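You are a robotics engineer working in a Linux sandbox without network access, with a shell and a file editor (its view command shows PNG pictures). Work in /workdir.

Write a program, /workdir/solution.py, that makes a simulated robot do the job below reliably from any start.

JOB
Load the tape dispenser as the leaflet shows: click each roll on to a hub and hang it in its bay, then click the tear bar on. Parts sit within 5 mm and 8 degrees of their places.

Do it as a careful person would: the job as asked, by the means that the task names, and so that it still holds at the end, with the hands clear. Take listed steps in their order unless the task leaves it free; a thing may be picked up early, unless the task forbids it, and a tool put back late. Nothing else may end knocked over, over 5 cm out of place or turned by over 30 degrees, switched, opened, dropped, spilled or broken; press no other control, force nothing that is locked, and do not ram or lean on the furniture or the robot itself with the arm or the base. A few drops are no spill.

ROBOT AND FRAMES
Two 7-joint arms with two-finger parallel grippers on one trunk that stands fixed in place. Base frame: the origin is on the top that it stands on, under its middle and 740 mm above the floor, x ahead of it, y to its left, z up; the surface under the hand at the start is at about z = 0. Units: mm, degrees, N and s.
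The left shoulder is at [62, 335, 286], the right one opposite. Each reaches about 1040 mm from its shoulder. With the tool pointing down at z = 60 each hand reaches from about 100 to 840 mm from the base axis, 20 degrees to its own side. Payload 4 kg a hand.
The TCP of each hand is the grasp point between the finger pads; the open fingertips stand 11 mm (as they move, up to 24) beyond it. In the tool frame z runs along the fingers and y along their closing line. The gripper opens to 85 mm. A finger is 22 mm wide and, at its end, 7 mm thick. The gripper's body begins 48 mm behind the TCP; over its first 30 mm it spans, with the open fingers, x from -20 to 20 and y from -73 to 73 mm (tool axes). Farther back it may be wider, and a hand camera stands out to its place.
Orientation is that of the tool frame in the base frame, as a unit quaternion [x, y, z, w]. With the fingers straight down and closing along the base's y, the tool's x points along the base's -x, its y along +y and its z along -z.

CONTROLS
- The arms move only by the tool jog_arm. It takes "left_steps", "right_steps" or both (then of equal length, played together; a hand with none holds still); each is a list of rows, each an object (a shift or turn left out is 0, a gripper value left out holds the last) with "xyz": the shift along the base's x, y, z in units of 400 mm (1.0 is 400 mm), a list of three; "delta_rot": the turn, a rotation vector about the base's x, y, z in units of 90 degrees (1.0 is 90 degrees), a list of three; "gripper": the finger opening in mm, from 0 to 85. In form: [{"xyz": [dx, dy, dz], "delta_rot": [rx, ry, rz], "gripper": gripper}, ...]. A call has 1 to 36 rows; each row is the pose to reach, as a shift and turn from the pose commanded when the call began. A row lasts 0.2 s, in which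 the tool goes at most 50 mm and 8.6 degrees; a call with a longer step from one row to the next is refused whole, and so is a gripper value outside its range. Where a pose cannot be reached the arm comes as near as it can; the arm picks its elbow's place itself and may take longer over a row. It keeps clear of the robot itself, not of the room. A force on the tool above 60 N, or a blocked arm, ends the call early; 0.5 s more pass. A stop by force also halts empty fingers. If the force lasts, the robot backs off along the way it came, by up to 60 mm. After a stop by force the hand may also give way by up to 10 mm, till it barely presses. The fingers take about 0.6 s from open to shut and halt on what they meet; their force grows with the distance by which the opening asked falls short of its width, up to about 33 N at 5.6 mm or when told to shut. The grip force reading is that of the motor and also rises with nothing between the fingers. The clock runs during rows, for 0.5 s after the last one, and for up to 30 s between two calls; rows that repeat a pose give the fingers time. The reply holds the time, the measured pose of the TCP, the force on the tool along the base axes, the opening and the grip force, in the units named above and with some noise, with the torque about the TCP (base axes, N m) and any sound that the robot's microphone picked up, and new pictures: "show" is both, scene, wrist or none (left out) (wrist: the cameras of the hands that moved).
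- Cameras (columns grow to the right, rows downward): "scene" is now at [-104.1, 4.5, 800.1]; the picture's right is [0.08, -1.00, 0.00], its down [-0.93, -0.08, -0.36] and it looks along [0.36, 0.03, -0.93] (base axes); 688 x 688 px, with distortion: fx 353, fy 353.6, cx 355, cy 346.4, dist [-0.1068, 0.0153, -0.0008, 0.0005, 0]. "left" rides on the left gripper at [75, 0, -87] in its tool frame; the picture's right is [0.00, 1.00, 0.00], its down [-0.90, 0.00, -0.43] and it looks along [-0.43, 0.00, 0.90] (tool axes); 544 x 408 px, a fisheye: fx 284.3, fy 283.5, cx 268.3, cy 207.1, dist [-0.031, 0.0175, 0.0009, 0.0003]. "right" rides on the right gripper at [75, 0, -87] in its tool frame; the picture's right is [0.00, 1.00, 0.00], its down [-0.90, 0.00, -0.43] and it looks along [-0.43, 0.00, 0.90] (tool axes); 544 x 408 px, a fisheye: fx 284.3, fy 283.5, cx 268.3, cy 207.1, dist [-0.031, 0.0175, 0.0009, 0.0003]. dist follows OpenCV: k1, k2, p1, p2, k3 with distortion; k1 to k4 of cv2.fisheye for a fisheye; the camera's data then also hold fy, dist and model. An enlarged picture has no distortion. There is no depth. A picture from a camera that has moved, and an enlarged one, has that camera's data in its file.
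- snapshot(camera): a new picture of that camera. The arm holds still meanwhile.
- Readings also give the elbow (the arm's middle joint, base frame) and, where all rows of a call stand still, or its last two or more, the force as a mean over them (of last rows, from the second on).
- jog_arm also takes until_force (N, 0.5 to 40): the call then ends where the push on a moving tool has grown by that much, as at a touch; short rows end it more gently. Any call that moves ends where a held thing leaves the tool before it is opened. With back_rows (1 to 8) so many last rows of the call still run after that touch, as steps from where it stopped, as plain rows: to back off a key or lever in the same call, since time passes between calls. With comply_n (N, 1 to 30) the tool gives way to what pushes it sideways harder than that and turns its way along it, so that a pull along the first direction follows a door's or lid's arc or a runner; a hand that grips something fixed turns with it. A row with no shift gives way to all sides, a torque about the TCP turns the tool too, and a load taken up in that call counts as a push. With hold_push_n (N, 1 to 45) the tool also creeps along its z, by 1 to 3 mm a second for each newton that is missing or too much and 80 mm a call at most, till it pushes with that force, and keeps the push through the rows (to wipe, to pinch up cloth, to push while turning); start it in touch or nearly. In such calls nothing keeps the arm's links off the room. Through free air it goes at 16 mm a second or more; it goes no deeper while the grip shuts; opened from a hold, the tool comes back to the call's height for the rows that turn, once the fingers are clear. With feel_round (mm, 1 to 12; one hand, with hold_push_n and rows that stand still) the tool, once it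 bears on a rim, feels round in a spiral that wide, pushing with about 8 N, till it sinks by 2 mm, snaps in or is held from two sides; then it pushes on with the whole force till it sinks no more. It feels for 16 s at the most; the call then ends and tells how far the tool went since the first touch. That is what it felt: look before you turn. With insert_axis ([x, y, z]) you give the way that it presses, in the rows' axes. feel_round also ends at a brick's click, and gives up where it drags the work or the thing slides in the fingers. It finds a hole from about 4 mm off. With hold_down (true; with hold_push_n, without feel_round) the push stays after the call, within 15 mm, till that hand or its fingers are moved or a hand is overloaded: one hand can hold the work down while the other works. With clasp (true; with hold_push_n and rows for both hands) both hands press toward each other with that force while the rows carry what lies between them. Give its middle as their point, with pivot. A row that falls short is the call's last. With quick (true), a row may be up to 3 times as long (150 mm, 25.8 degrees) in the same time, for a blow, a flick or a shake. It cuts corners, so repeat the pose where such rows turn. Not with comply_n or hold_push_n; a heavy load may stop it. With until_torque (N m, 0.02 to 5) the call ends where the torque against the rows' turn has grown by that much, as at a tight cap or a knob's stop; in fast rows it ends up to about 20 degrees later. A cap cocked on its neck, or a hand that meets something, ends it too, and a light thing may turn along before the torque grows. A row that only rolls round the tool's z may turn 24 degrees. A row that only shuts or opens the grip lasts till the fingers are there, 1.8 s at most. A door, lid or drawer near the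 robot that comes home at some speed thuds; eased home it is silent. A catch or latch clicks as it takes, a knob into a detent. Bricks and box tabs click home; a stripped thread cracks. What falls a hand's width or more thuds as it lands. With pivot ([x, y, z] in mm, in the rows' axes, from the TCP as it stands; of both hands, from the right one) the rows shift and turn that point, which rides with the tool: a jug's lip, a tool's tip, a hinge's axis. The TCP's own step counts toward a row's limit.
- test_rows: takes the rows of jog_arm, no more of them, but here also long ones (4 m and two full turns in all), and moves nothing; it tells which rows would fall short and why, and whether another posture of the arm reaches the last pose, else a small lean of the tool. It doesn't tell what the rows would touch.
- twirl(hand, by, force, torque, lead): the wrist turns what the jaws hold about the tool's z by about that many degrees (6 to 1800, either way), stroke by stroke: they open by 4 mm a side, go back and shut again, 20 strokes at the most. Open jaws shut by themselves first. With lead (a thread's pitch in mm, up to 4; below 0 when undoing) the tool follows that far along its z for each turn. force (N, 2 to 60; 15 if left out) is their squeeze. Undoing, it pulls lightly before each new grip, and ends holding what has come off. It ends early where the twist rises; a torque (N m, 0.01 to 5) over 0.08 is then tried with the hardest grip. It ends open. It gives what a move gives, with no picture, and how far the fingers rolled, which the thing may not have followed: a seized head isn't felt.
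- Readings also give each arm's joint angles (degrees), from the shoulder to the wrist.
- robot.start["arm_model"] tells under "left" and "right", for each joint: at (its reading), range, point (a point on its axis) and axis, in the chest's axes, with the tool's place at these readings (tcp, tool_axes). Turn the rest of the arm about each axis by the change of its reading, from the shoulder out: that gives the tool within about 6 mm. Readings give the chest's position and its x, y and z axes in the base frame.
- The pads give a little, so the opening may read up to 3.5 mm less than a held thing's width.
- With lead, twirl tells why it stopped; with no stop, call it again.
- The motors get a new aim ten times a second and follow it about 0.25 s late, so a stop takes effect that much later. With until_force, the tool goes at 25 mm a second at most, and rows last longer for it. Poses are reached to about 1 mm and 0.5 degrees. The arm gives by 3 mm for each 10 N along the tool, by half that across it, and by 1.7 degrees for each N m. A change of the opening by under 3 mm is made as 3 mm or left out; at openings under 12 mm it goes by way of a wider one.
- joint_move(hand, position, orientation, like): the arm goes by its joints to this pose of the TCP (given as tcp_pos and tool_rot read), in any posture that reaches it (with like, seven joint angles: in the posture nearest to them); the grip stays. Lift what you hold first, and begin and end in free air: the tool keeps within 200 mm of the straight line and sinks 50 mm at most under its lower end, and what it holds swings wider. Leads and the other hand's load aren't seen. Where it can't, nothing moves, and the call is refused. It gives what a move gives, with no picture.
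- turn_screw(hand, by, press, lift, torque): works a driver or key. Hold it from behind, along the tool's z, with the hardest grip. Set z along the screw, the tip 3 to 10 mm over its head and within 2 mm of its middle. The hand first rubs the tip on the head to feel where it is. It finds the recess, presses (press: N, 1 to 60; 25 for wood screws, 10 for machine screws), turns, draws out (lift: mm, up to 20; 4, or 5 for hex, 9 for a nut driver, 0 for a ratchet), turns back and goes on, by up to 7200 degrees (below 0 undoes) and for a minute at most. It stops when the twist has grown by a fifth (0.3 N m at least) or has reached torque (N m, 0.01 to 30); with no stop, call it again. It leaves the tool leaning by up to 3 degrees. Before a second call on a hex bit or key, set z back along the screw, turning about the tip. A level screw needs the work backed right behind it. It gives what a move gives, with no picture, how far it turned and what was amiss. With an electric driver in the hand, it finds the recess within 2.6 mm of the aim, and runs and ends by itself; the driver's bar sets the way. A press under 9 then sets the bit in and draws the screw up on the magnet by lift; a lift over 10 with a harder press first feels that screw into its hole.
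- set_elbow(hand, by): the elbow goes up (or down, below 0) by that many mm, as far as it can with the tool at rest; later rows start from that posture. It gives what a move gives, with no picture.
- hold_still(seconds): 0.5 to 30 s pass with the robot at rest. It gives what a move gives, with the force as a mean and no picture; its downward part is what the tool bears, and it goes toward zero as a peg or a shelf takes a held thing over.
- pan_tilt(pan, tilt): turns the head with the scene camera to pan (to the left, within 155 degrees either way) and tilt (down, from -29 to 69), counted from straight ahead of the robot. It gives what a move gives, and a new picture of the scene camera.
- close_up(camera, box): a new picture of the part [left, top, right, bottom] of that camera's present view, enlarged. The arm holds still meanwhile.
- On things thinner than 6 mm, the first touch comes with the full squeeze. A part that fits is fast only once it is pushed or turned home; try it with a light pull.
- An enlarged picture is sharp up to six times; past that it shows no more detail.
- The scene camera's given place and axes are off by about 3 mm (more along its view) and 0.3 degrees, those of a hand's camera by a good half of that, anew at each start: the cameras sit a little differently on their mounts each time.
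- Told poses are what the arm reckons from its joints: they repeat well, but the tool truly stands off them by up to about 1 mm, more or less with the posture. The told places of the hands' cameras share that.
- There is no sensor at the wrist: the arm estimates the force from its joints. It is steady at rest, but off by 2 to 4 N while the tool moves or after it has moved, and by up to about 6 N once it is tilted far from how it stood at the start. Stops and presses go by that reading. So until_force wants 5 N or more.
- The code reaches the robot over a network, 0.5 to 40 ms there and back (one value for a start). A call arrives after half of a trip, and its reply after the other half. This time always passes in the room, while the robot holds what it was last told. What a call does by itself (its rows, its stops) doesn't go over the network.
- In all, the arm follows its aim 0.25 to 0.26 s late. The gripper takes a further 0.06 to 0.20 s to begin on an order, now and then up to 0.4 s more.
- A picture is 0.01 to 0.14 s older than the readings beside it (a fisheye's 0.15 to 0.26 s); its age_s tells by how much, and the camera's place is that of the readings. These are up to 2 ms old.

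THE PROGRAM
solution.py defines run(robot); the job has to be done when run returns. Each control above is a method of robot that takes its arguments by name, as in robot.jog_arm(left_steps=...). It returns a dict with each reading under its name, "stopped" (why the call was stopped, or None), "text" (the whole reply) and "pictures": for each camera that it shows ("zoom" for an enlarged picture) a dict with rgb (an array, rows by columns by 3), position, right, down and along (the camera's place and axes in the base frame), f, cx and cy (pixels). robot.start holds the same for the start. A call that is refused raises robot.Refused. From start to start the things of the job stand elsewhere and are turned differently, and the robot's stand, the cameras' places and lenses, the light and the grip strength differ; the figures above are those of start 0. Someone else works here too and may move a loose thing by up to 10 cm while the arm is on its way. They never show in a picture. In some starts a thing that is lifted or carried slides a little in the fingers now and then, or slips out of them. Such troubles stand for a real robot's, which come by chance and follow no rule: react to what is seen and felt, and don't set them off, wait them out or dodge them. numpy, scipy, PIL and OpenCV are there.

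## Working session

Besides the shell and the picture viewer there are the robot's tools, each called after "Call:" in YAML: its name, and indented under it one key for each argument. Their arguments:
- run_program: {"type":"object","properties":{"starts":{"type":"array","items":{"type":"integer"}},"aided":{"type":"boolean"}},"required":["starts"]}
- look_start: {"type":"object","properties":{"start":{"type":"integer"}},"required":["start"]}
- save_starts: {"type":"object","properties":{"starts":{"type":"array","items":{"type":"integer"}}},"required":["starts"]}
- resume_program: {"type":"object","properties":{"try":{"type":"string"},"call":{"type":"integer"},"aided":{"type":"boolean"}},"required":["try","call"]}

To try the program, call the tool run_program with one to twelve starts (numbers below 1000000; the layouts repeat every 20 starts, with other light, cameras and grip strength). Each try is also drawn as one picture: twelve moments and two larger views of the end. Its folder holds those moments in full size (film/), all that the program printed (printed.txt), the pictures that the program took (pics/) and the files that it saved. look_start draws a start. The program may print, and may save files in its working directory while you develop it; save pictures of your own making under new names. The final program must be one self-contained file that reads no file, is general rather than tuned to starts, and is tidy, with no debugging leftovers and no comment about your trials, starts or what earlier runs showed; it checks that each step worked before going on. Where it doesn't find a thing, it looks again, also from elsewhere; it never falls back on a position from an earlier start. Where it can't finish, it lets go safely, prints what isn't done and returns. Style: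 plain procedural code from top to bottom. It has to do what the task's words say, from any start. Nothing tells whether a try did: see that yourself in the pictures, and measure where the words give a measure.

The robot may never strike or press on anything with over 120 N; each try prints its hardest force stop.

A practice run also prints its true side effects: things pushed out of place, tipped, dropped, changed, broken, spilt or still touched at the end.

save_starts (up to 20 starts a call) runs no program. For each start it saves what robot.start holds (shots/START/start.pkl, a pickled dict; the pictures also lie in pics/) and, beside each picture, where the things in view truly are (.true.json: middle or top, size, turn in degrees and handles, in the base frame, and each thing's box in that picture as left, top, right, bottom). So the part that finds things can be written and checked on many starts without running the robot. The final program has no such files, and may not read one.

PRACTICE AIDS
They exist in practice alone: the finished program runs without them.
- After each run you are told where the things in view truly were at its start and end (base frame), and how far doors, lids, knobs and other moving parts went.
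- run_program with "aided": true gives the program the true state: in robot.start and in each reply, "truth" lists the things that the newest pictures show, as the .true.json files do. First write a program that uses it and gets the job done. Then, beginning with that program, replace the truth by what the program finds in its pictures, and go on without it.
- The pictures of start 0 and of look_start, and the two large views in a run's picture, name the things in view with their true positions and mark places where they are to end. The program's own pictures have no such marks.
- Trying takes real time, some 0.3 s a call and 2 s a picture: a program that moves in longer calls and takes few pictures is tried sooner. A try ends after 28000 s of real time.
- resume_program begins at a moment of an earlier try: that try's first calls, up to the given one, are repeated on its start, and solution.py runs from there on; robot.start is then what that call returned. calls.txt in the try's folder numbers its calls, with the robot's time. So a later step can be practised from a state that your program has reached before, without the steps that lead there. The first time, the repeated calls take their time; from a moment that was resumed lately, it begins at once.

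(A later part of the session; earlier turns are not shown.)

```bash
cd /workdir; cat src/d_survey.py
```

```text
# ---------------------------------------------------------------- finding the things

CELLS = MAP_LOW + CELL * np.dstack(np.indices(MAP_SIZE))

# Redness, blueness and brightness, as logarithms of their ratio to the table's, and how much they vary.
TINTS = {"table": ((0, 0, -0.15), (0.045, 0.04, 0.45)), "hub": ((0.14, 0.055, 0.3), (0.05, 0.05, 0.28)),
         "pink": ((0.43, 0.13, 0), (0.1, 0.07, 0.45)), "yellow": ((0.23, -0.5, -0.1), (0.08, 0.15, 0.45)),
         "green": ((-0.23, -0.19, -0.2), (0.09, 0.08, 0.45)), "blue": ((-0.05, 0.45, -0.55), (0.1, 0.15, 0.45)),
         "black": ((0.13, 0.04, -0.95), (0.06, 0.07, 0.35)), "bar": ((0.58, -0.33, -0.3), (0.12, 0.09, 0.4)),
         "holder": ((0.38, -0.28, -0.15), (0.08, 0.08, 0.3)), "dispenser": ((0.36, -0.12, -1.1), (0.11, 0.15, 0.45))}
OUTLINES = {"holder": (160, 28), "dispenser": (114, 50), "bar": (108, 7)}

# The tilts of the axle at which the round parts can come to rest, the likeliest first.
TILTS = {"hub": (0, 32, 100, 60, 142, 180), "roll": (0, 90, 25, 55), "loaded": (0, 22, 90, 55, 158, 125, 180)}


def things_of(kind):
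    return [thing for thing in state["things"] if thing["kind"] == kind]


def forget(thing):
    state["things"] = [other for other in state["things"] if other is not thing]


def kind_of(part):
    """A roll counts as another kind of thing once it is clicked on to a hub."""
    return part + " loaded" if part in ROLLS and part in state["clicked"] else part


def tints_from_above(cam):
    """The picture's tints at the map's cells; where the picture doesn't reach, they are like nothing."""
    pixels = project(cam, np.dstack([CELLS, np.full(MAP_SIZE, 14.0)]))
    logs = np.log(sample(smooth(cam), pixels) + 8.0)
    tints = np.dstack([logs[..., 0] - logs[..., 1], logs[..., 2] - logs[..., 1], logs.mean(2)])
    tints[~in_picture(cam, pixels)] = 9
    middle = tints[(abs(CELLS[..., 0] - 270) < 220) & (abs(CELLS[..., 1] - 100) < 500)]
    greenish = middle[(middle[:, 0] + 0.3 * middle[:, 1] < -0.02) & (middle[:, 2] > 3.8)]
    return tints - np.median(greenish, 0) if len(greenish) > 300 else tints + 9


def likeness(tints, kind):
    mean, spread = np.array(TINTS[kind.split()[0]], np.float32)
    return np.exp(-((((tints - mean) / spread) ** 2).sum(2) / 4) ** 2)


def stencil(half, yaw=None, hollow=(0, 0)):
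    """An averaging filter: a disc or a turned rectangle, with or without a hollow middle."""
    count = int(np.hypot(*half) / CELL) + 1
    x, y = np.meshgrid(*[np.arange(-count, count + 1) * CELL] * 2, indexing="ij")
    if yaw is None:
        inside = (np.hypot(x, y) <= half[0]) & (np.hypot(x, y) >= hollow[0])
    else:
        c, s = np.cos(np.radians(yaw)), np.sin(np.radians(yaw))
        along, across = abs(c * x + s * y), abs(c * y - s * x)
        inside = (along <= half[0]) & (across <= half[1]) & ((along >= hollow[0]) | (across >= hollow[1]))
    return (inside / inside.sum()).astype(np.float32)


def peaks(scores, least, apart, most):
    """The cells of the highest scores that lie some way apart."""
    scores, found = scores.copy(), []
    while len(found) < most and scores.max() > least:
        cell = np.unravel_index(scores.argmax(), scores.shape)
        found.append(cell)
        cv2.circle(scores, (int(cell[1]), int(cell[0])), int(apart / CELL), 0, -1)
    return found


def long_candidates(kind, alike, ground):
    """Poses at which a long thing's colour fills its outline, with table round it."""
    half, yaws = np.array(OUTLINES[kind]), np.arange(0, 180, 4)
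    scores = []
    for yaw in yaws:
        around = stencil(half + 22, yaw, half + 8)
        inside = cv2.filter2D(alike, -1, stencil(half, yaw)) - cv2.filter2D(alike, -1, around)
        scores.append(inside * np.minimum(1, 2 * cv2.filter2D(ground, -1, around)))
    scores = np.array(scores)
    height = BAR_HALF[2] if kind == "bar" else 0
    return [(np.r_[CELLS[cell], height], about(UP, yaws[scores[:, cell[0], cell[1]].argmax()]))
            for cell in peaks(scores.max(0), 0.2, 60, 3)]


def round_candidates(cam, kind, alike, ground):
    """Upright poses at which a hub's or a roll's colour forms a spot with table round it, and no part is known."""
    radius = 15 if kind == "hub" else 23
    around = stencil((radius + 26, 0), hollow=(radius + 14, 0))
    scores = cv2.filter2D(alike, -1, stencil((radius, 0))) - cv2.filter2D(alike, -1, around)
    scores *= np.minimum(1, 2 * cv2.filter2D(ground, -1, around))
    cells = peaks(scores, 0.25, 2 * radius, 9) if kind == "hub" else peaks(scores, 0.15, 2 * radius, 3)
    known = [on_level(cam, thing["pose"][0], 14.0)[:2] for thing in state["things"] if thing["kind"] not in OUTLINES]
    return [(on_level(cam, np.r_[CELLS[cell], 14.0], rest_height(kind, LEVEL)), LEVEL) for cell in cells
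            if all(np.linalg.norm(CELLS[cell] - place) > 24 for place in known)]


def on_level(cam, points, height):
    """Where the lines of sight through some points cross a height."""
    rays = points - cam["position"]
    return cam["position"] + rays * (height - cam["position"][2]) / np.minimum(rays[..., 2:], -1)


def disc(width):
    return cv2.getStructuringElement(cv2.MORPH_ELLIPSE, (int(width / CELL) | 1,) * 2)


def broad(mask, width):
    """The parts of a mask that are at least so wide."""
    return cv2.morphologyEx(mask.astype(np.uint8), cv2.MORPH_OPEN, disc(width)) > 0


def covered_by(cam, things):
    """The cells that some things cover in a picture, with the rim of their shadows."""
    cover = np.zeros(MAP_SIZE, np.float32)
    for thing in things:
        paint(cover, on_level(cam, carry(thing["pose"], corners_of(thing["kind"])), 14.0), 1)
    return cv2.dilate(cover, disc(20)) > 0


def hiding(cam, thing=None):
    """What may hide a thing from a camera: the other things and what is held."""
    pairs = [(SHAPES[other["kind"]]["solids"], other["pose"]) for other in state["things"] if other is not thing]
    held = state["held"]
    if held and held["hand"] == cam["name"]:
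        pairs.append((SHAPES[held["kind"]]["solids"], chain(cam["tool"], held["in hand"])))
    return pairs


def slacks_of(kind):
    """How far a guessed pose may be off, in the thing's own axes; a second one holds its height or its tilt."""
    if kind in ("holder", "dispenser"):
        return [(4, 4, 1.5, 0.2, 0.2, 2), (4, 4, 0.01, 0.01, 0.01, 2)]
    return [(4, 4, 1.5, 0.1, 1, 2)] if kind == "bar" else [(3, 3, 3, 8, 8, 0.01), (1, 1, 1, 0.1, 0.1, 0.01)]


def best_fit(cam, kind, guesses, reach, others):
    """Fits a thing from the likeliest of some guessed poses. Gives the best pose and its share of matched edges."""
    shifted = sorted((best_shift(cam, kind, guess, reach, others) for guess in guesses), key=lambda row: -row[1])
    fits = []
    for guess, _ in shifted[:3]:
        for slack in slacks_of(kind):
            pose, _ = fit_pose(cam, kind, guess, slack, others, guess[1], (2.5, 2.5, 1.8, 1.2, 0.8))
            fits.append(fit_pose(cam, kind, pose, slacks_of(kind)[0], others, pose[1], (0.8, 0.5, 0.5)))
    return max(fits, key=lambda fit: fit[1])


def rest_height(kind, turn):
    return -turn.apply(corners_of(kind))[:, 2].min()


def resting(cam, kind, place, turn):
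    """The pose on the line of sight through a place at which a thing rests on the holder, dispenser or table."""
    height = rest_height(kind, turn)
    for carrier, top in (("holder", HOLDER_TOP), ("dispenser", RAIL_TOP)):
        above = on_level(cam, place, height + top)
        for thing in things_of(carrier):
            if (abs(carry(inverse(thing["pose"]), above)[:2]) < np.array(OUTLINES[carrier]) - 5).all():
                return above, turn
    return on_level(cam, place, height), turn


def ways_to_rest(kind, turn):
    """Groups of turns in which a thing may come to rest; the bar keeps the heading of the given turn."""
    if kind == "bar":
        flat = about(UP, heading(turn))
        return [[flat], [flat * about(ALONG, 90)], [flat * about(ACROSS, pitch) for pitch in (-14, -7, 7, 14)]]
    tilts = TILTS["roll" if kind in ROLLS else kind.split()[-1]] if kind not in OUTLINES else ()
    return [[about(about(UP, yaw).apply(ACROSS), tilt) for yaw in range(0, 360 if tilt % 180 else 1, 20)]
            for tilt in tilts]


def fit_thing(cam, kind, guesses, reach, others):
    """Fits a thing as guessed, or else in another way in which it may rest there, if that is clearly better."""
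    pose, share = best_fit(cam, kind, guesses, reach, others)
    place = pose[0] if kind == "bar" else guesses[0][0]
    for turns in ways_to_rest(kind, pose[1]):
        if share < (0.65 if cam["name"] == "scene" else 0.75):
            fit = best_fit(cam, kind, [resting(cam, kind, place, turn) for turn in turns], max(reach, 8), others)
            pose, share = fit if fit[1] > share + 0.1 else (pose, share)
    return pose, share


def hole_seats(kind):
    """The poses of a hub, or of a roll on a hub, in the holder's holes."""
    height = HOLDER_TOP + HUB_HALF + (0 if kind == "hub" else ROLL_SEAT if "loaded" in kind else ROLL_SEAT + 2)
    return [(carry(holder["pose"], [x, 0, height]), LEVEL) for holder in things_of("holder") for x in HOLES]


def final_seats(kind):
    """The poses that the bar or a loaded roll is to end in."""
    return [chain(dispenser["pose"], seat) for dispenser in things_of("dispenser") for seat in SEATS.get(kind, [])]


def sits_in(thing, seats, gap=4.5, angle=7.0):
    """Whether a thing has one of some poses, but for a turn about its axle."""
    place, turn = thing["pose"]
    ways = np.eye(3)[[0, 2] if thing["kind"] == "bar" else [2]]
    return any(np.linalg.norm(place - seat[0]) < gap and
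               all(angle_between(turn.apply(way), seat[1].apply(way)) < angle for way in ways) for seat in seats)


def grounded(cam, kind, pose):
    """A pose seen from afar, slid along the line of sight on to whatever must carry it."""
    for seat in final_seats(kind) + (hole_seats(kind) if kind not in OUTLINES else []):
        if sits_in(dict(kind=kind, pose=(on_level(cam, pose[0], seat[0][2]), pose[1])), [seat], 6, 12):
            return seat
    return resting(cam, kind, *pose)


def right_way_round(cam, pose):
    """The dispenser's cheeks look alike from both sides. Its dark base tells them apart, or its known heading."""
    poses = pose, chain(pose, (2 * SLOT_Y * ACROSS, about(UP, 180)))
    if state["placed"]:
        return min(poses, key=lambda pose: (pose[1] * state["heading"].inv()).magnitude())
    rail = line([-100, -48, 12], [100, -48, 12], 40)[:, :3]
    return min(poses, key=lambda pose: sample(smooth(cam), project(cam, carry(pose, rail))[None]).mean())


def confirm(cam, kind, candidate):
    """Looks closely at a candidate pose, and keeps the thing if its edges are there."""
    near = close_up(cam["name"], candidate[0], OUTLINES[kind][0] + 40 if kind in OUTLINES else 45)
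    others = hiding(near)
    if kind in OUTLINES:
        yaws = (-2, 0, 2, 178, 180, 182) if kind == "dispenser" else (-2, 0, 2)
        pose, share = fit_thing(near, kind, [(candidate[0], about(UP, yaw) * candidate[1]) for yaw in yaws], 24, others)
        if kind == "dispenser":
            pose, share = best_fit(near, kind, [right_way_round(near, pose)], 3, others)
    else:
        seats = [seat for seat in hole_seats(kind) if np.linalg.norm(on_level(near, seat[0], 14.0) - candidate[0]) < 20]
        pose, share = fit_thing(near, kind, [candidate] + seats, 10, others)
    mark("confirm", near, kind, pose, share)  #D
    if share > 0.55:
        state["things"].append({"kind": kind, "pose": grounded(near, kind, pose), "seen by": cam["name"]})


def failures_at(place):
    """How often a part could not be taken at a place."""
    return sum(np.linalg.norm((place - other)[:2]) < 25 for other in state["failed at"])


def still_sought(kind):
    """How many things of a kind are neither found nor held."""
    total = len(ROLLS.keys() - state["clicked"]) if kind == "hub" else 1
    under_rolls = [roll for colour in ROLLS for roll in things_of(colour) if sits_in(roll, hole_seats(colour))]
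    held = bool(state["held"]) and state["held"]["kind"] == kind
    return total - len(things_of(kind)) - held - (len(under_rolls) if kind == "hub" else 0)


def all_kinds():
    return ["dispenser", "holder", "bar", *map(kind_of, ROLLS), "hub"]


def scan(cam):
    """Adds what a picture shows to the known things and to the bare parts of the table."""
    tints = tints_from_above(cam)
    table = likeness(tints, "table") > 0.3
    for kind in all_kinds():
        if still_sought(kind) <= 0:
            continue
        ground = table | covered_by(cam, things_of("holder") + things_of("dispenser"))
        alike = likeness(tints, kind)
        if kind in OUTLINES:
            candidates = long_candidates(kind, alike, ground.astype(np.float32))
        else:
            candidates = round_candidates(cam, kind, alike * ~broad(~ground, 80), ground.astype(np.float32))
        if kind in state["placed"]:
            candidates = [seat for seat in final_seats(kind)[:1] if in_picture(cam, project(cam, seat[0]))] + candidates
        for candidate in sorted(candidates, key=lambda pose: failures_at(pose[0])):
            if still_sought(kind) > 0:
                confirm(cam, kind, candidate)
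    state["bare"] |= broad(table, 8) | covered_by(cam, state["things"])
    map_clutter()


def map_clutter():
    """Guesses the height of all that is neither table nor a known thing: small things are low,
    large ones higher, and the large ones at the back are leaflets that lean away."""
    large = broad(~state["bare"], 100)
    slope = np.cumsum(large & (CELLS[..., 0] > 440), 0) * CELL * 1.75
    heights = np.maximum(broad(~state["bare"], 10) * 25.0, large * np.clip(slope + 10, 45, 275))
    heights[CELLS[..., 0] > 730] = 900
    state["clutter"] = heights.astype(np.float32)


def survey(needed):
    """Looks the whole table over afresh, and from more places for as long as a needed kind is missing."""
    for hand in HANDS:
        park(hand)
    command("hold_still", seconds=0.5)
    free = [hand for hand in HANDS if not state["held"] or state["held"]["hand"] != hand]
    for hand in free:
        if hand not in state["calibrated"]:
            calibrate_camera(hand)
    state["things"], state["bare"] = [], np.zeros(MAP_SIZE, bool)
    scan(snapshot("scene"))
    scan(snapshot("left"))
    for x, y, yaw in ((280, 450, 180), (280, 0, 180), (300, 250, 0), (300, -200, 0), (250, 600, 90), (250, -300, 270)):
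        if all(things_of(kind) or still_sought(kind) <= 0 for kind in needed):
            return
        poses = [(np.array([x, y, 220.0]), about(UP, yaw + more) * DOWN) for more in (0, -30, 30)]
        try:
            hand, _ = come_above(poses, {hand: 0 for hand in free}, (85,), 30)
        except Setback:
            continue
        command("hold_still", seconds=0.5)
        scan(snapshot(hand))
```

```bash
cd /workdir; cat src/e_steps.py; cat src/z_debug.py; cat build.py mkres.py dv3.py
```

```text
# ---------------------------------------------------------------- measuring, taking and setting down

HOVER = 60.0  # how far above its place a part is carried
DETOUR = 80.0  # the cost of a grasp in which a part has to be laid down again
BAR_GRIPS = (0, -30, 30, -60, 60)  # how far from its middle the bar may be gripped where room is short


def riders(carrier):
    """The parts that sit in the holder or in the dispenser."""
    seats = {"holder": hole_seats, "dispenser": final_seats}.get(carrier["kind"], lambda kind: [])
    return [thing for thing in state["things"] if sits_in(thing, seats(thing["kind"]))]


def align_scene(error):
    """Corrects the scene camera, and all that it alone has seen, by one more of its errors that a hand has found."""
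    state["scene errors"].append(state["scene shift"] + error * [1, 1, 0])
    change = np.median(state["scene errors"], 0) - state["scene shift"]
    state["scene shift"] = state["scene shift"] + change
    for thing in state["things"]:
        if thing["seen by"] == "scene":
            thing["pose"] = thing["pose"][0] + change, thing["pose"][1]


def locate(cam, thing, reach):
    """Measures a thing that lies within reach of where it is thought to be. Gives whether it is there."""
    kind, old, others = thing["kind"], thing["pose"], hiding(cam, thing)
    guess = (old[0] * [1, 1, 0], swing(axle(old), UP) * old[1]) if kind in ("holder", "dispenser") else old
    pose, share = fit_thing(cam, kind, [guess], reach, others)
    mark("locate", cam, kind, pose, share)  #D
    if share < 0.52:
        return False
    if kind not in OUTLINES:
        way = axle(pose) * (-1 if kind in ROLLS and axle(pose) @ axle(old) < 0 else 1)
        pose = pose[0], swing(axle(old), way) * old[1]
    pose = on_level(cam, pose[0], max(pose[0][2], rest_height(kind, pose[1]) - 0.4)), pose[1]
    seated = [(rider, chain(inverse(old), rider["pose"])) for rider in riders(thing)]
    if thing["seen by"] == "scene" and np.linalg.norm(pose[0] - old[0]) < 13:
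        align_scene(pose[0] - old[0])
    for part, seat in seated + [(thing, (np.zeros(3), LEVEL))]:
        part.update({"pose": chain(pose, seat), "seen by": cam["name"]})
    return True


def measure(hand, thing, half, reach, at=None):
    """Measures a thing in a hand's close-up of it, or of some place on it."""
    cam = close_up(hand, thing["pose"][0] if at is None else at, half)
    if not locate(cam, thing, reach):
        raise Setback(f"the {thing['kind']} is not where it was")


def size_of(kind):
    """The half width of a picture that shows a part whole."""
    return {"hub": 32, "bar": 120}.get(kind, 38)


def check_hold():
    """Measures how the held thing sits in the fingers: as it did, unless another way fits clearly better."""
    held = state["held"]
    kind, hand = held["kind"], held["hand"]
    cam = close_up(hand, chain(tool_pose(hand), held["in hand"])[0], size_of(kind))
    tool, fits = cam["tool"], []
    for slide, tip in [(0, 0)] + [(slide, tip) for slide in (0, 5) for tip in (0, -10, 10, -22, 22)]:
        place, turn = held["in hand"]
        pose = chain(tool, (place + UP * slide, about(ACROSS, tip) * turn))
        pose, _ = best_shift(cam, kind, pose, 6 if fits else 3, across=tool[0] - cam["position"])
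        for _ in range(2):
            pose, share = fit_pose(cam, kind, pose, (2, 1, 2, 1.5, 5, 1.5), axes=tool[1])
        fits.append((pose, share))
        if share > 0.78:
            break
    pose, share = max(fits, key=lambda fit: fit[1] + 0.08 * (fit is fits[0]))
    mark("held", cam, kind, pose, share)  #D
    note("   in hand", held["in hand"][0], "->", chain(inverse(tool), pose)[0], (chain(inverse(tool), pose)[1] * held["in hand"][1].inv()).as_rotvec(degrees=True))  #D
    if share < 0.5:
        raise Setback(f"the {kind} doesn't sit in the fingers as it should")
    held["in hand"] = chain(inverse(tool), pose)


def grasp_pose(yaw, pitch, width, low, aside=0):
    """A tool pose in a part's frame, with the pads' lowest corner at the height low, some way aside of the middle."""
    if abs(pitch) > 90:
        return chain((np.zeros(3), about(ACROSS, 180)), grasp_pose(yaw, pitch - np.sign(pitch) * 180, width, low))
    turn = about(UP, yaw) * about(ACROSS, pitch) * DOWN
    side, slant = (1 if pitch > 0 else -1), np.radians(abs(pitch))
    corner = about(UP, yaw).apply([aside + side * (11 * np.cos(slant) - 6 * np.sin(slant)), 0, low])
    return corner - turn.apply([-side * 11, 0, fingertip(width)]), turn


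def grip_of(thing):
    """How a part is gripped: its width, the pads' lowest height on it, and the tool's headings and pitches."""
    kind = thing["kind"]
    if kind == "bar":
        return 2 * BAR_HALF[1], -3.0, (0, 180), (0, -15, 15, -30, 30, -45, 45)
    if kind == "hub" and axle(thing["pose"])[2] < -0.85:  # on its head, it can be had only by its flange
        return 36.0, -2.0, YAWS, (-135, 135)
    if kind == "hub":
        return 29.2, -6.5, YAWS, (0, -15, 15, -30, 30, -45, 45, -55, 55, -75, 75, -90, 90)
    if kind in ROLLS:
        return 2 * ROLLS[kind], -6.0, YAWS, (0, -15, 15, -30, 30, -45, 45, -55, 55)
    pitches = (-40, -45, -50, -60, 60, -75, 75, -90, 90, -105, 105, -120, 120, -135, 135)
    return 2 * ROLLS[kind.split()[0]], -6.5, YAWS, pitches


def hub_in_holder():
    return next((hub for hub in things_of("hub") if sits_in(hub, hole_seats("hub"))), None)


def destination(kind):
    """Where a part goes next: the thing that takes it, the poses that it may have there, and their costs."""
    if kind == "bar":
        return things_of("dispenser")[0], final_seats(kind), [0, 0]
    if "loaded" in kind:
        seats = [chain(final_seats(kind)[0], (np.zeros(3), about(UP, spin))) for spin in range(0, 360, 5)]
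        return things_of("dispenser")[0], seats, [0] * len(seats)
    if kind in ROLLS:
        hub = hub_in_holder()
        return hub, [(hub["pose"][0] + UP * (ROLL_SEAT + 2), about(UP, yaw)) for yaw in YAWS], [0] * len(YAWS)
    seats, costs = [], []
    for place, _ in hole_seats("hub"):
        room = min(np.linalg.norm(carry(thing["pose"], corners_of(thing["kind"]))[:, :2] - place[:2], axis=1).min()
                   for thing in state["things"] if thing["kind"] != "holder")
        seats += [(place, about(UP, yaw)) for yaw in YAWS]
        costs += [abs(place[1] - 50) / 25 + max(0, 70 - room) / 3 if room > 32 else np.inf] * len(YAWS)
    return things_of("holder")[0], seats, costs


def part_of(target):
    """The things that the fingers are meant to come close to at a target."""
    return [] if target["kind"] == "holder" else [target, *riders(target)]


def onward_costs(kind, grasps, width):
    """For each hand, what it costs to bring a part to its destination in each of some grasps."""
    target, seats, costs = destination(kind)
    map_obstacles(part_of(target))
    onward = {hand: np.full(len(grasps), np.inf) for hand in HANDS}
    for i, grasp in enumerate(grasps):
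        poses = [chain(seat, grasp) for seat in seats]
        for cost, hand, _, _ in rank_poses(poses, {hand: costs for hand in HANDS}, (width, width + 12), HOVER, 48):
            onward[hand][i] = min(onward[hand][i], cost)
    return onward


def inspect(thing):
    """Measures a thing from straight above."""
    poses = [(np.r_[thing["pose"][0][:2], 110.0], about(UP, yaw) * DOWN) for yaw in YAWS]
    hand, _ = come_above(poses, {hand: 0 for hand in HANDS}, (85,), 10)
    command("hold_still", seconds=0.5)
    measure(hand, thing, size_of(thing["kind"]) + 18, 14)


def grasps_on(thing):
    """The width at which a part is gripped, the tool poses in its frame, and their costs for each hand.
    A part that lies on its side, where the fingers can't have it as usual, is gripped from top to bottom."""
    kind = thing["kind"]
    width, low, yaws, pitches = grip_of(thing)
    ways = [(pitch, aside) for aside in (BAR_GRIPS if kind == "bar" else [0]) for pitch in pitches]
    grasps = [grasp_pose(yaw, pitch, width, low, aside) for pitch, aside in ways for yaw in yaws]
    poses = [chain(thing["pose"], grasp) for grasp in grasps]
    map_obstacles([thing])
    on_its_side = abs(axle(thing["pose"])[2]) < 0.25
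    if on_its_side and np.isinf(slant_cost(poses, MOST_ROLL) + tightness(poses, (width + 14,))).all():
        heights = corners_of(kind)[:, 2]
        width, middle = np.ptp(heights), UP * (heights.min() + heights.max()) / 2
        turns = [about(UP, yaw) * about(ALONG, side) for yaw in yaws for side in (-90, 90)]
        back = fingertip(width) + (2.5 if kind == "bar" else -3.5)
        grasps = [(middle + turn.apply([aside, 0, -back]), turn) for aside in (0, -7, 7) for turn in turns]
        return width, grasps, {hand: np.full(len(grasps), DETOUR) for hand in HANDS}
    onward = onward_costs(kind, grasps[::len(yaws)], width)
    note("onward", {h: onward[h].round(1).tolist() for h in HANDS})  #D
    slants, asides = np.abs(ways).T
    costs = {hand: np.minimum(onward[hand] + asides / 5, DETOUR + (slants + asides) / 5) for hand in HANDS}
    return width, grasps, {hand: np.repeat(costs[hand], len(yaws)) for hand in HANDS}


def take(thing):
    """Takes a part in the grasp that serves best here and at its destination, and lifts it.
    Where no grasp serves at both, it is taken only to be laid down better."""
    kind = thing["kind"]
    width, grasps, costs = grasps_on(thing)
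    openings = (width, width + 14)
    state["failed at"].append(thing["pose"][0])
    for _ in range(4):
        planned = thing["pose"]
        try:
            hand, index = come_above([chain(planned, grasp) for grasp in grasps], costs, openings, HOVER, [thing])
        except NoWay:
            inspect(thing)
            continue
        set_fingers(hand, openings[1])
        measure(hand, thing, size_of(kind) + 18, 14)
        for holder in things_of("holder"):
            beside = (abs(carry(inverse(holder["pose"]), thing["pose"][0])[:2]) < (200, 70)).all()
            if beside and thing["pose"][0][2] < 24:
                locate(close_up(hand, thing["pose"][0], 110), holder, 12)
        map_obstacles([thing])
        pose = chain(thing["pose"], grasps[index])
        if angle_between(axle(planned), axle(thing["pose"])) < 8 and np.isfinite(tightness([pose], openings, 3)[0]):
            break
    else:
        raise Setback(f"there is no room to take the {kind}")
    settle(hand, raised(pose, 26), within=1.0)
    measure(hand, thing, size_of(kind), 2)
    pose = chain(thing["pose"], grasps[index])
    if jog(hand, pose, pace=4, until_force=8)["stopped"] and jog(hand, pose, pace=2, until_force=8)["stopped"]:
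        raise Setback(f"the fingers met something at the {kind}")
    settle(hand, pose, within=0.7)
    set_fingers(hand, 0)
    if not width - 5 < opening_of(hand) < width + 2:
        set_fingers(hand, openings[1])
        raise Setback(f"the fingers missed the {kind}")
    forget(thing)
    state["failed at"].pop()
    state["snapped"] = False
    state["held"] = {"kind": kind, "hand": hand, "width": width, "tries": 2 if costs[hand][index] < DETOUR else 0,
                     "in hand": chain(inverse(tool_pose(hand)), thing["pose"])}
    jog(hand, raised(tool_pose(hand), 12), pace=4)
    jog(hand, raised(tool_pose(hand), HOVER - 12), rest=2)
    check_hold()


def lower(hand, pose, start):
    """Lowers the tool from start mm above a pose till it bears. Gives how far above the pose that was."""
    settle(hand, raised(pose, start))
    for _ in range(3):
        before = tool_pose(hand)[0][2]
        if not jog(hand, raised(pose, -8), pace=1.2, until_force=6)["stopped"]:
            return -8.0
        height = tool_pose(hand)[0][2]
        if height - pose[0][2] < 1.5 or before - height < 1:
            break
    note("   bears at", tool_pose(hand)[0] - pose[0])  #D
    return height - pose[0][2]


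def release_width(held):
    return held["width"] + (6 if held["kind"] == "bar" else 11)


def let_go():
    """Opens the fingers a little and draws them up. Gives the part as it was left."""
    held, state["held"] = state["held"], None
    hand = held["hand"]
    thing = {"kind": held["kind"], "pose": chain(tool_pose(hand), held["in hand"]), "seen by": hand}
    state["things"].append(thing)
    set_fingers(hand, release_width(held))
    jog(hand, raised(tool_pose(hand), HOVER - 10), pace=10, rest=2)
    return thing


def put():
    """Brings the held part to its destination, lowers it into its seat and lets go."""
    held = state["held"]
    kind, hand, width = held["kind"], held["hand"], held["width"]
    held["tries"] -= 1
    target, seats, costs = destination(kind)
    entry = {"hub": 11, "bar": 13}.get(kind, 22 if kind in ROLLS else 37)
    rise = max(HOVER, entry + 45)

    def tool_goal(seat):
        return chain(seat, inverse(held["in hand"]))

    goals = [tool_goal(seat) for seat in seats]
    _, index = come_above(goals, {hand: costs}, (width, width + 12), rise, part_of(target))
    for aside in (0, 1.2, -1.2):  # a roll that catches on a cheek is tried a little to either side
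        seat = destination(kind)[1][index]
        place, turn = raised(tool_goal(seat), rise)
        back = turn.apply([0, 0, 0] if kind == "bar" else [-1, 0, 0]) * [1, 1, 0]
        jog(hand, (place + back * max(0, 20 + 1.3 * np.degrees(np.arcsin(turn.apply([1, 0, 0])[2]))), turn), rest=3)
        measure(hand, target, {"hub": 42, "holder": 90}.get(target["kind"], 140 if kind == "bar" else 100), 14, seat[0])
        if kind in ROLLS and hub_in_holder() is not target:
            measure(hand, the("holder"), 110, 14, target["pose"][0])
            measure(hand, target, 42, 14)
            if hub_in_holder() is not target:
                return
        seat = destination(kind)[1][index]
        jog(hand, raised(tool_goal(seat), entry + 12), rest=2)
        check_hold()
        if -3 < lower(hand, tool_goal((seat[0] + aside * axle(seat) * [1, 1, 0], seat[1])), entry) < 3.5:
            break
        jog(hand, raised(tool_goal(seat), entry + 12), pace=5)
    else:
        raise Setback(f"the {kind} won't go into its seat")
    thing = let_go()
    measure(hand, thing, size_of(kind) + 8, 4)
    note("   off seat", thing["pose"][0] - seat[0], angle_between(axle(thing["pose"]), axle(seat)))  #D
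    if kind in ROLLS and sits_in(thing, [seat]):
        forget(target)
    elif in_place(kind):
        state["placed"].add(kind)
        state["heading"] = target["pose"][1]


def lay_down():
    """Lays the held part on a free spot of the table, as upright as the grasp allows.
    The bar that was taken on its side is rolled so far that it falls on to its face."""
    held = state["held"]
    kind, hand, openings = held["kind"], held["hand"], (held["width"], release_width(held))
    map_obstacles()
    room = cv2.distanceTransform((state["grown"][0] == 0).astype(np.uint8), cv2.DIST_L2, 3) * CELL
    remote = np.linalg.norm((CELLS - [320, 100 if hand == "left" else 0]) * [1.5, 1], axis=2) / 8
    outline = carry(held["in hand"], SHAPES[kind]["edges"][::5, :3])
    fingers = np.vstack([fill(gripper_boxes(opening)[:4], 50) for opening in openings])
    rolled = kind == "bar" and abs(axle(held["in hand"])[1]) > 0.7
    leans = [about(ALONG, 50), about(ALONG, -50)] if rolled else [about(ACROSS, lean) for lean in range(-50, 51, 10)]
    poses, costs = [], []
    for cell in peaks(100 + np.minimum(room, 70) - remote, 0, 70, 8):
        for turn in [about(UP, yaw) * lean * DOWN for yaw in range(0, 360, 30) for lean in leans]:
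            points = turn.apply(outline)
            height = max(-points[:, 2].min(), 2.5 - turn.apply(fingers)[:, 2].min())
            place = np.r_[CELLS[cell] - turn.apply(held["in hand"][0])[:2], height]
            gap = sample(room, ((place + points)[None, :, 1::-1] - MAP_LOW[::-1]) / CELL).min()
            tilt = angle_between(axle((place, turn * held["in hand"][1])), UP)
            tilt = tilt if kind == "hub" else min(tilt, 180 - tilt)
            poses.append((place, turn))
            costs.append(tilt / 2 + remote[cell] / 4 + 300 / gap if gap > 8 else np.inf)
    _, index = come_above(poses, {hand: np.array(costs)}, openings, HOVER, most_roll=55 if rolled else MOST_ROLL)
    lower(hand, poses[index], 10)
    let_go()


def press(thing, seats):
    """Presses the bar or a roll home with the fingertips, if it lies ready in one of some seats."""
    kind = thing["kind"]
    if kind == "bar":
        opening, top, yaws, near = 0, BAR_HALF[2], (0, 180), part_of(the("dispenser"))
    else:
        opening, top, yaws, near = 35, ROLL_HALF, YAWS, [thing]

    def tool_goal(yaw):
        return thing["pose"][0] + UP * (top + fingertip(opening)), about(UP, heading(thing["pose"][1]) + yaw) * DOWN

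    costs = {hand: 2 * (tool_pose(hand)[0][2] > 300) for hand in HANDS}
    hand, index = come_above([tool_goal(yaw) for yaw in yaws], costs, (opening,), 45, near)
    set_fingers(hand, opening)
    measure(hand, thing, size_of(kind), 8)
    if not sits_in(thing, seats(kind)):
        measure(hand, the("dispenser" if kind == "bar" else "holder"), 130, 14, thing["pose"][0])
        measure(hand, thing, size_of(kind), 8)
        if not sits_in(thing, seats(kind)):
            return
    pose = tool_goal(yaws[index])
    if -4 < lower(hand, pose, 6) < 4:
        for force in (18, 26, 35, 45):
            if not state["snapped"]:
                command("jog_arm", **{hand + "_steps": [{"xyz": [0, 0, 0]}] * 6}, hold_push_n=force)
    jog(hand, raised(tool_pose(hand), 25), pace=8)
    jog(hand, raised(pose, 45), rest=2)
    if not state["snapped"]:
        raise Setback(f"the {kind} didn't click")
    state["snapped"] = False
    state["clicked"].add(kind)
    thing["kind"] = kind_of(kind)
    measure(hand, thing, size_of(kind), 5)


# ---------------------------------------------------------------- the job

def in_place(kind):
    return any(sits_in(thing, final_seats(kind)) for thing in things_of(kind))


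def undone():
    """The parts that are not yet clicked and in their place, in the leaflet's order."""
    return [part for part in [*ROLLS, "bar"] if part not in state["clicked"] or not in_place(kind_of(part))]


def needed_kinds():
    """The kinds of thing that are already placed or that the next steps need."""
    part = next((colour for colour in ROLLS if colour + " loaded" not in state["placed"]), "bar")
    return ["dispenser", *state["placed"], kind_of(part)] + (["holder", "hub"] if kind_of(part) in ROLLS else [])


def the(kind):
    if not things_of(kind):
        raise Setback(f"the {kind} is not to be seen")
    return things_of(kind)[0]


def next_hub():
    """The hub that is most in the way at the holder, of those that have given the least trouble."""
    def rank(hub):
        place = carry(inverse(the("holder")["pose"]), hub["pose"][0])
        return failures_at(hub["pose"][0]), np.linalg.norm(np.maximum(abs(place[:2]) - OUTLINES["holder"], 0))

    return min([the("hub")] + things_of("hub"), key=rank)


def next_step(part):
    """Does the next step for a roll or for the bar."""
    held, kind = state["held"], kind_of(part)
    the("holder" if kind in ROLLS else "dispenser")
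    if held and held["tries"] > 0 and (hub_in_holder() or held["kind"] not in ROLLS):
        put()
    elif held:
        lay_down()
        raise Setback(f"the {held['kind']} had to be laid down")
    elif kind == "bar" and in_place(kind):
        press(the(kind), final_seats)
    elif kind in ROLLS and sits_in(the(kind), hole_seats(kind)):
        press(the(kind), hole_seats)
    elif kind in ROLLS and not hub_in_holder():
        take(next_hub())
    else:
        take(the(kind))


def back_off():
    """Draws both hands up, clear of the things on the table."""
    for hand in HANDS:
        height = tool_pose(hand)[0][2]
        if height < 100:
            jog(hand, raised(tool_pose(hand), 115 - height), pace=10)


def set_down_here():
    """Lowers the held part straight on to whatever is under it and lets go."""
    hand = state["held"]["hand"]
    jog(hand, raised(tool_pose(hand), 10 - tool_pose(hand)[0][2]), pace=10, until_force=6)
    let_go()


def attempt(step, *arguments):
    """Does a step of clearing away, and tells if it fails."""
    try:
        step(*arguments)
    except (Setback, state["robot"].Refused) as setback:
        print(f"While clearing away: {setback}.")


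def give_up():
    """Lets go of what is held, clears the hands away and tells what isn't done."""
    attempt(back_off)
    for step in (lay_down, set_down_here):
        if state["held"]:
            attempt(step)
    for hand in HANDS:
        attempt(park, hand)
    print("Not done:", ", ".join(undone()))


def run(robot):
    state.update({"robot": robot, "reading": robot.start, "things": [], "bare": np.zeros(MAP_SIZE, bool),
                  "held": None, "snapped": False, "clicked": set(), "placed": set(), "failed at": [],
                  "camera place": {hand: CAMERA_PLACE for hand in HANDS}, "calibrated": set(),
                  "scene shift": np.zeros(3), "scene errors": []})
    map_clutter()
    effort = [0] * (len(ROLLS) + 2)
    while max(effort) < 45:
        try:
            back_off()
            survey(needed_kinds())
            note("SURVEY", state["scene shift"], *[f"\n   {t['kind']} {pose_text(t['pose'])}" for t in state["things"]])  #D
            if not undone():
                print("The dispenser is loaded.")
                return
            while undone() and max(effort) < 45:
                effort[len(state["placed"])] += 1
                note("STEP", undone()[0], "held", state["held"] and state["held"]["kind"])  #D
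                next_step(undone()[0])
        except (Setback, robot.Refused) as setback:
            effort[len(state["placed"])] += 4
            print(f"Looking again, as {setback}.")
            note("SETBACK", state["reading"]["time_s"], setback)  #D
    give_up()
import pickle
np.set_printoptions(precision=2, suppress=True, linewidth=200)
def note(*a):
    with open('log.txt', 'a') as f:
        print(*[round(x, 2) if isinstance(x, float) else x for x in a], file=f)
def trace(control, arguments):
    r = state['reading']
    hs = [h for h in HANDS if h + '_steps' in arguments or arguments.get('hand') == h] or list(HANDS)
    extra = [l for l in r['text'].split('\n') if not l.startswith(('left_', 'right_', 'chest', 'head', 'time_s')) and 'joints allow' not in l]
    for h in hs:
        e = (tool_pose(h)[1] * Rot.from_quat([0, 1, 0, 0]).inv()).as_euler('ZYX', degrees=True)
        note('   ', r['time_s'], control[:5], h[0], r[h + '_tcp_pos'], np.round(e, 1).tolist(), 'F', r[h + '_contact_force'], 'g', r[h + '_grip_width'],
             *(['j', [round(a) for a in r[h + '_joint angles']], 'like', [round(a) for a in arguments['like']]] if 'like' in arguments else []),
             {k: v for k, v in arguments.items() if k in ('until_force', 'hold_push_n')} or '', r['stopped'] or '', ' | '.join(extra))
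def keep(cam):
    state['kept'] = state.get('kept', 0) + 1
    cam['id'] = state['kept']
    with open(f"c{state['kept']:03d}.pkl", 'wb') as f:
        pickle.dump({k: (cv2.imencode('.png', v)[1] if k == 'rgb' else v) for k, v in cam.items() if k not in ('smooth',)}, f)
    return cam
def pose_text(pose):
    a = axle(pose)
    return f"{np.round(pose[0], 1)} tilt {angle_between(a, UP):.1f} toward {np.degrees(np.arctan2(a[1], a[0])):.0f} yaw {pose[1].as_euler('ZYX', degrees=True)[0]:.1f}"
def mark(tag, cam, kind, pose, share, others=()):
    note('SEE', cam.get('id'), tag, kind, pose_text(pose), 'share', float(share))
    with open('marks.pkl', 'ab') as f:
        pickle.dump((cam.get('id'), tag, kind, pose, share, [(len(s), p) for s, p in others]), f)
import sys,glob,re
mode=sys.argv[1];out=sys.argv[2] if len(sys.argv)>2 else 'solution.py'
extra=sys.argv[3:]
parts=sorted(glob.glob('/workdir/src/[a-y]_*.py'))
s=''.join(open(p).read() for p in parts)
if mode=='final':
    s=''.join(l for l in s.splitlines(True) if not l.rstrip().endswith('#D'))
    s=s.replace(' as refusal:',':')
    s=s.rstrip('\n')+'\n'
else:
    s+='\n'+open('/workdir/src/z_debug.py').read()+''.join('\n'+open(e).read() for e in extra)
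open(out,'w').write(s)
import sys,pickle,json,subprocess
start,n,yaw=int(sys.argv[1]),int(sys.argv[2]),float(sys.argv[3]);more=sys.argv[4:]
am=json.dumps(pickle.load(open(f'shots/{start}/start.pkl','rb'))['arm_model'],default=lambda a:a.tolist()).replace("false","False")
open('x_res.py','w').write(f'''
_run, _survey = run, survey
def run(robot):
    robot.start.setdefault("arm_model", {am})
    robot.start["pictures"] = {{c: robot.snapshot(camera=c)["pictures"][c] for c in ("scene", "left", "right")}}
    _run(robot)
def survey(needed):
    if "resumed" not in state:
        state["resumed"] = 1
        state["clicked"] |= set(list(ROLLS)[:{n}]) | set({more}); state["placed"] |= {{c + " loaded" for c in list(ROLLS)[:{n}]}}
        state["heading"] = about(UP, {yaw})
        needed = needed_kinds()
    _survey(needed)
''')
subprocess.run('python3 build.py dev solution.py x_res.py',shell=True)
import pickle,glob,sys,json,os,subprocess
import numpy as np,cv2
from PIL import Image
subprocess.run('python3 /workdir/build.py dev /tmp/sol_dev.py',shell=True)
exec(open('/tmp/sol_dev.py').read())
def note(*a): 
    if state.get('verbose'): print(*[round(x,2) if isinstance(x,float) else x for x in a])
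def mark(tag,cam,kind,pose,share,others=()): note('SEE',tag,kind,pose_text(pose),share)
def keep(c): return c
state.update(things=[],held=None,placed=set())
def rundir(r):
    g=sorted(glob.glob(f'/workdir/runs/{r}*'));return g[0]
def ld(r,i):
    c=pickle.load(open(f'{rundir(r)}/c{i:03d}.pkl','rb'));c['rgb']=cv2.imdecode(c['rgb'],1);return c
def marks(r):
    f=open(f'{rundir(r)}/marks.pkl','rb');o=[]
    while True:
        try:o.append(pickle.load(f))
        except EOFError:return o
def overlay(c,kind,pose,s=1,im=None,col=(255,0,0),others=()):
    if im is None: im=cv2.resize(c['rgb'],None,fx=s,fy=s,interpolation=cv2.INTER_CUBIC)
    P,q,n,sg=visible_edges(c,kind,pose,others)
    for a in (q+.5)*s-.5: cv2.circle(im,tuple(np.round(a*16).astype(int)),14,col,-1,cv2.LINE_AA,4)
    return im
def sheet(ims,cols,out='/workdir/v/m.png',scale=1):
    h=max(i.shape[0] for i in ims);w=max(i.shape[1] for i in ims);M=np.zeros((h*((len(ims)+cols-1)//cols),w*cols,3),np.uint8)
    for k,i in enumerate(ims): M[k//cols*h:k//cols*h+i.shape[0],k%cols*w:k%cols*w+i.shape[1]]=i
    if scale!=1: M=cv2.resize(M,None,fx=scale,fy=scale,interpolation=cv2.INTER_AREA)
    Image.fromarray(M).save(out)
def show(r,ids,cols=3,scale=1,over=True):
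    ms=marks(r) if os.path.exists(rundir(r)+'/marks.pkl') else [];ims=[]
    for i in ids:
        c=ld(r,i);im=c['rgb'].copy();t=str(i)
        for k,m in enumerate([m for m in ms if m[0]==i]):
            if over: overlay(c,m[2],m[3],im=im,col=[(255,0,0),(0,0,255),(255,0,255)][k%3])
            t+=f' {m[1]} {m[4]:.2f}'
        cv2.putText(im,t,(4,16),0,.55,(255,255,0),2);ims.append(im)
    sheet(ims,cols,scale=scale)
if __name__=='__main__':
    ids=[]
    for a in sys.argv[4:]:
        if a=='raw':continue
        ids+=list(range(int(a.split('-')[0]),int(a.split('-')[-1])+1))
    show(sys.argv[1],ids,int(sys.argv[2]),float(sys.argv[3]),'raw' not in sys.argv)
```

```bash
cd /workdir; ls runs | tr '\n' ' '; echo; grep -h calibrate runs/*/log.txt | awk '{print $0}' | head -120; ls runs/032_start99 runs/032_start99/pics | head -30
```

```text
002_start4 003_start4 004_start4 005_start4 006_start1 006_start5 007_start5 008_start4 009_start4 010_start4 011_start4 012_start4 014_start4 015_start0 015_start2 015_start4 016_start21 016_start23 016_start25 016_start26 016_start27 016_start28 016_start29 016_start30 016_start31 016_start32 017_start33 017_start34 017_start35 017_start36 017_start37 017_start43 017_start46 017_start48 017_start50 017_start52 018_start0 018_start1 018_start18 018_start19 018_start2 018_start23 018_start4 018_start5 019_start4 020_start4 021_start4 022_start23 023_start23 024_start18 025_start40 025_start42 025_start44 025_start47 025_start49 025_start51 025_start53 025_start55 025_start58 025_start59 026_start60 026_start61 026_start62 026_start63 026_start64 026_start65 026_start66 026_start67 026_start68 026_start69 027_start70 027_start71 027_start72 027_start73 027_start74 027_start75 027_start76 027_start77 027_start78 027_start79 028_start75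 029_start75 030_start75 031_start70 032_start90 032_start91 032_start92 032_start93 032_start94 032_start95 032_start96 032_start97 032_start98 032_start99 033_start99 
calibrate left [ 72.4   -0.2  -85.99] 0.97
calibrate right [ 72.91   0.99 -86.29] 0.98
calibrate left [ 72.4   -0.2  -85.99] 0.97
calibrate right [ 72.91   0.99 -86.29] 0.98
calibrate left [ 72.4   -0.2  -85.99] 0.97
calibrate right [ 72.91   0.99 -86.29] 0.98
calibrate left [ 72.4   -0.2  -85.99] 0.97
calibrate right [ 72.91   0.99 -86.28] 0.98
calibrate left [ 72.06  -1.52 -84.06] 0.98
calibrate right [ 71.54  -1.7  -85.18] 0.95
calibrate left [ 77.53   0.21 -89.82] 0.93
calibrate right [ 75.56  -0.07 -89.54] 0.98
calibrate left [ 72.43  -0.2  -86.03] 1.0
calibrate right [ 72.94   0.98 -86.32] 0.95
calibrate left [ 73.4   -0.26 -87.17] 0.96
calibrate right [ 74.75   0.21 -85.16] 0.97
calibrate left [ 76.44  -1.35 -88.47] 0.94
calibrate right [ 75.03   0.08 -86.15] 0.93
calibrate left [ 74.92   0.47 -89.83] 0.95
calibrate right [ 74.02   0.84 -88.36] 0.98
calibrate left [ 75.41   0.5  -88.48] 0.94
calibrate right [ 72.89  -1.54 -86.75] 0.98
calibrate left [ 77.42  -0.2  -87.98] 0.99
calibrate right [ 72.95  -0.72 -85.34] 0.93
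calibrate left [ 75.29   0.08 -85.86] 0.97
calibrate right [ 76.02  -0.13 -90.16] 0.98
calibrate left [ 73.87  -0.26 -86.49] 1.0
calibrate right [ 74.29  -0.66 -85.6 ] 0.95
calibrate left [ 73.65  -0.5  -85.68] 0.99
calibrate right [ 75.97  -0.01 -90.01] 0.99
calibrate left [ 73.78   2.22 -83.09] 0.98
calibrate right [ 76.92  -0.55 -87.6 ] 0.93
calibrate left [ 71.55   0.65 -87.08] 0.65
calibrate right [ 76.68  -1.06 -90.7 ] 0.96
calibrate left [ 75.12  -0.36 -92.27] 1.0
calibrate right [ 75.49  -0.34 -89.83] 0.95
calibrate left [ 73.36   1.01 -87.83] 1.0
calibrate right [ 73.86  -1.64 -88.82] 0.95
calibrate left [ 74.59  -3.37 -85.48] 0.99
calibrate right [ 75.58  -1.13 -87.94] 0.91
calibrate left [ 74.05   0.43 -87.62] 0.99
calibrate right [ 76.33   0.87 -87.67] 0.98
calibrate left [ 74.03   0.09 -85.85] 0.99
calibrate right [ 75.5   -0.77 -89.9 ] 0.99
calibrate left [ 74.39   0.4  -87.57] 0.99
calibrate right [ 76.41   0.82 -88.11] 0.96
calibrate left [ 75.5    0.29 -85.96] 0.96
calibrate right [ 74.43  -1.05 -84.18] 0.95
calibrate left [ 74.22  -1.71 -87.78] 1.0
calibrate right [ 73.99  -0.05 -87.73] 0.95
calibrate left [ 74.12  -0.17 -88.86] 0.98
calibrate right [ 74.1   -0.64 -86.29] 0.99
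calibrate left [ 75.13   1.26 -88.81] 0.96
calibrate right [ 74.57  -0.35 -86.66] 0.97
calibrate left [ 72.06  -1.52 -84.07] 0.97
calibrate right [ 71.56  -1.68 -85.17] 0.95
calibrate left [ 75.58  -0.41 -89.29] 0.96
calibrate right [ 74.46  -1.07 -88.9 ] 0.98
calibrate left [ 74.27  -0.59 -84.88] 1.0
calibrate right [ 75.62   0.21 -89.55] 0.91
calibrate left [ 73.74   0.3  -86.59] 0.99
calibrate right [ 75.13  -0.42 -88.27] 0.97
calibrate left [ 77.52   0.2  -89.8 ] 0.93
calibrate right [ 75.56  -0.08 -89.58] 0.91
calibrate left [ 76.44  -1.34 -88.47] 0.95
calibrate right [ 75.03   0.07 -86.15] 0.95
calibrate left [ 72.43  -0.18 -86.04] 1.0
calibrate right [ 72.95   0.99 -86.33] 0.97
calibrate left [ 72.83   0.43 -88.35] 0.99
calibrate right [ 72.26   1.61 -85.53] 0.98
calibrate left [ 72.42  -0.19 -86.02] 1.0
calibrate right [ 72.84   0.99 -86.19] 0.98
calibrate left [ 72.42  -0.19 -86.02] 1.0
calibrate right [ 72.84   0.99 -86.19] 0.98
calibrate left [ 76.76  -1.36 -89.01] 0.99
calibrate right [ 74.92   0.07 -86.03] 0.98
calibrate left [ 76.76  -1.36 -88.99] 1.0
calibrate right [ 74.93   0.07 -86.04] 0.97
calibrate left [ 74.4   -0.59 -85.12] 0.99
calibrate right [ 75.53   0.21 -89.43] 0.95
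calibrate left [ 74.78  -1.03 -85.97] 0.99
calibrate right [ 76.3   -0.14 -88.02] 0.98
calibrate left [ 74.74   0.28 -86.28] 0.98
calibrate right [ 75.41   1.68 -85.46] 0.95
calibrate left [ 74.04  -0.13 -89.31] 0.99
calibrate right [ 76.48  -0.46 -89.75] 0.95
calibrate left [ 74.59   0.2  -85.55] 0.99
calibrate right [ 73.37  -0.75 -88.73] 0.99
calibrate left [ 72.01  -0.2  -84.94] 1.0
calibrate right [ 75.64   2.49 -90.21] 0.98
calibrate left [ 76.92   0.65 -88.09] 0.98
calibrate right [ 71.75   0.41 -85.43] 0.99
calibrate left [ 71.72  -1.46 -85.24] 1.0
calibrate right [ 75.8    0.58 -88.63] 0.97
calibrate left [ 73.29   1.97 -85.86] 0.99
calibrate right [ 74.95  -1.04 -88.73] 0.96
calibrate left [ 73.95   1.82 -89.48] 0.99
calibrate right [ 75.02   0.57 -89.95] 0.88
calibrate left [ 74.05   0.27 -87.81] 0.99
calibrate right [ 76.02  -1.61 -85.34] 0.96
calibrate left [ 72.67  -0.19 -87.79] 0.99
calibrate right [ 75.02  -1.75 -87.18] 0.96
calibrate left [ 72.67  -0.19 -87.79] 0.99
calibrate right [ 75.02  -1.75 -87.17] 0.98
calibrate left [ 72.67  -0.19 -87.79] 0.99
calibrate right [ 75.    -1.76 -87.13] 0.99
calibrate left [ 76.31   0.84 -88.28] 0.99
calibrate right [ 74.77  -0.35 -87.25] 0.99
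calibrate left [ 77.11   0.28 -90.77] 0.94
calibrate right [ 71.5    0.55 -90.02] 0.64
runs/032_start99:
calls.txt
film
film.png
pics
printed.txt
solution.py

runs/032_start99/pics:
000_left.json
000_left.png
000_right.json
000_right.png
000_scene.json
000_scene.png
008_zoom.json
008_zoom.png
009_zoom.json
009_zoom.png
010_scene.json
010_scene.png
011_zoom.json
011_zoom.png
012_zoom.json
012_zoom.png
014_zoom.json
014_zoom.png
015_zoom.json
015_zoom.png
016_zoom.json
```

```bash
cd /workdir; python3 dv3.py 033_start99 2 1 1 2
```

```text
(no output)
```

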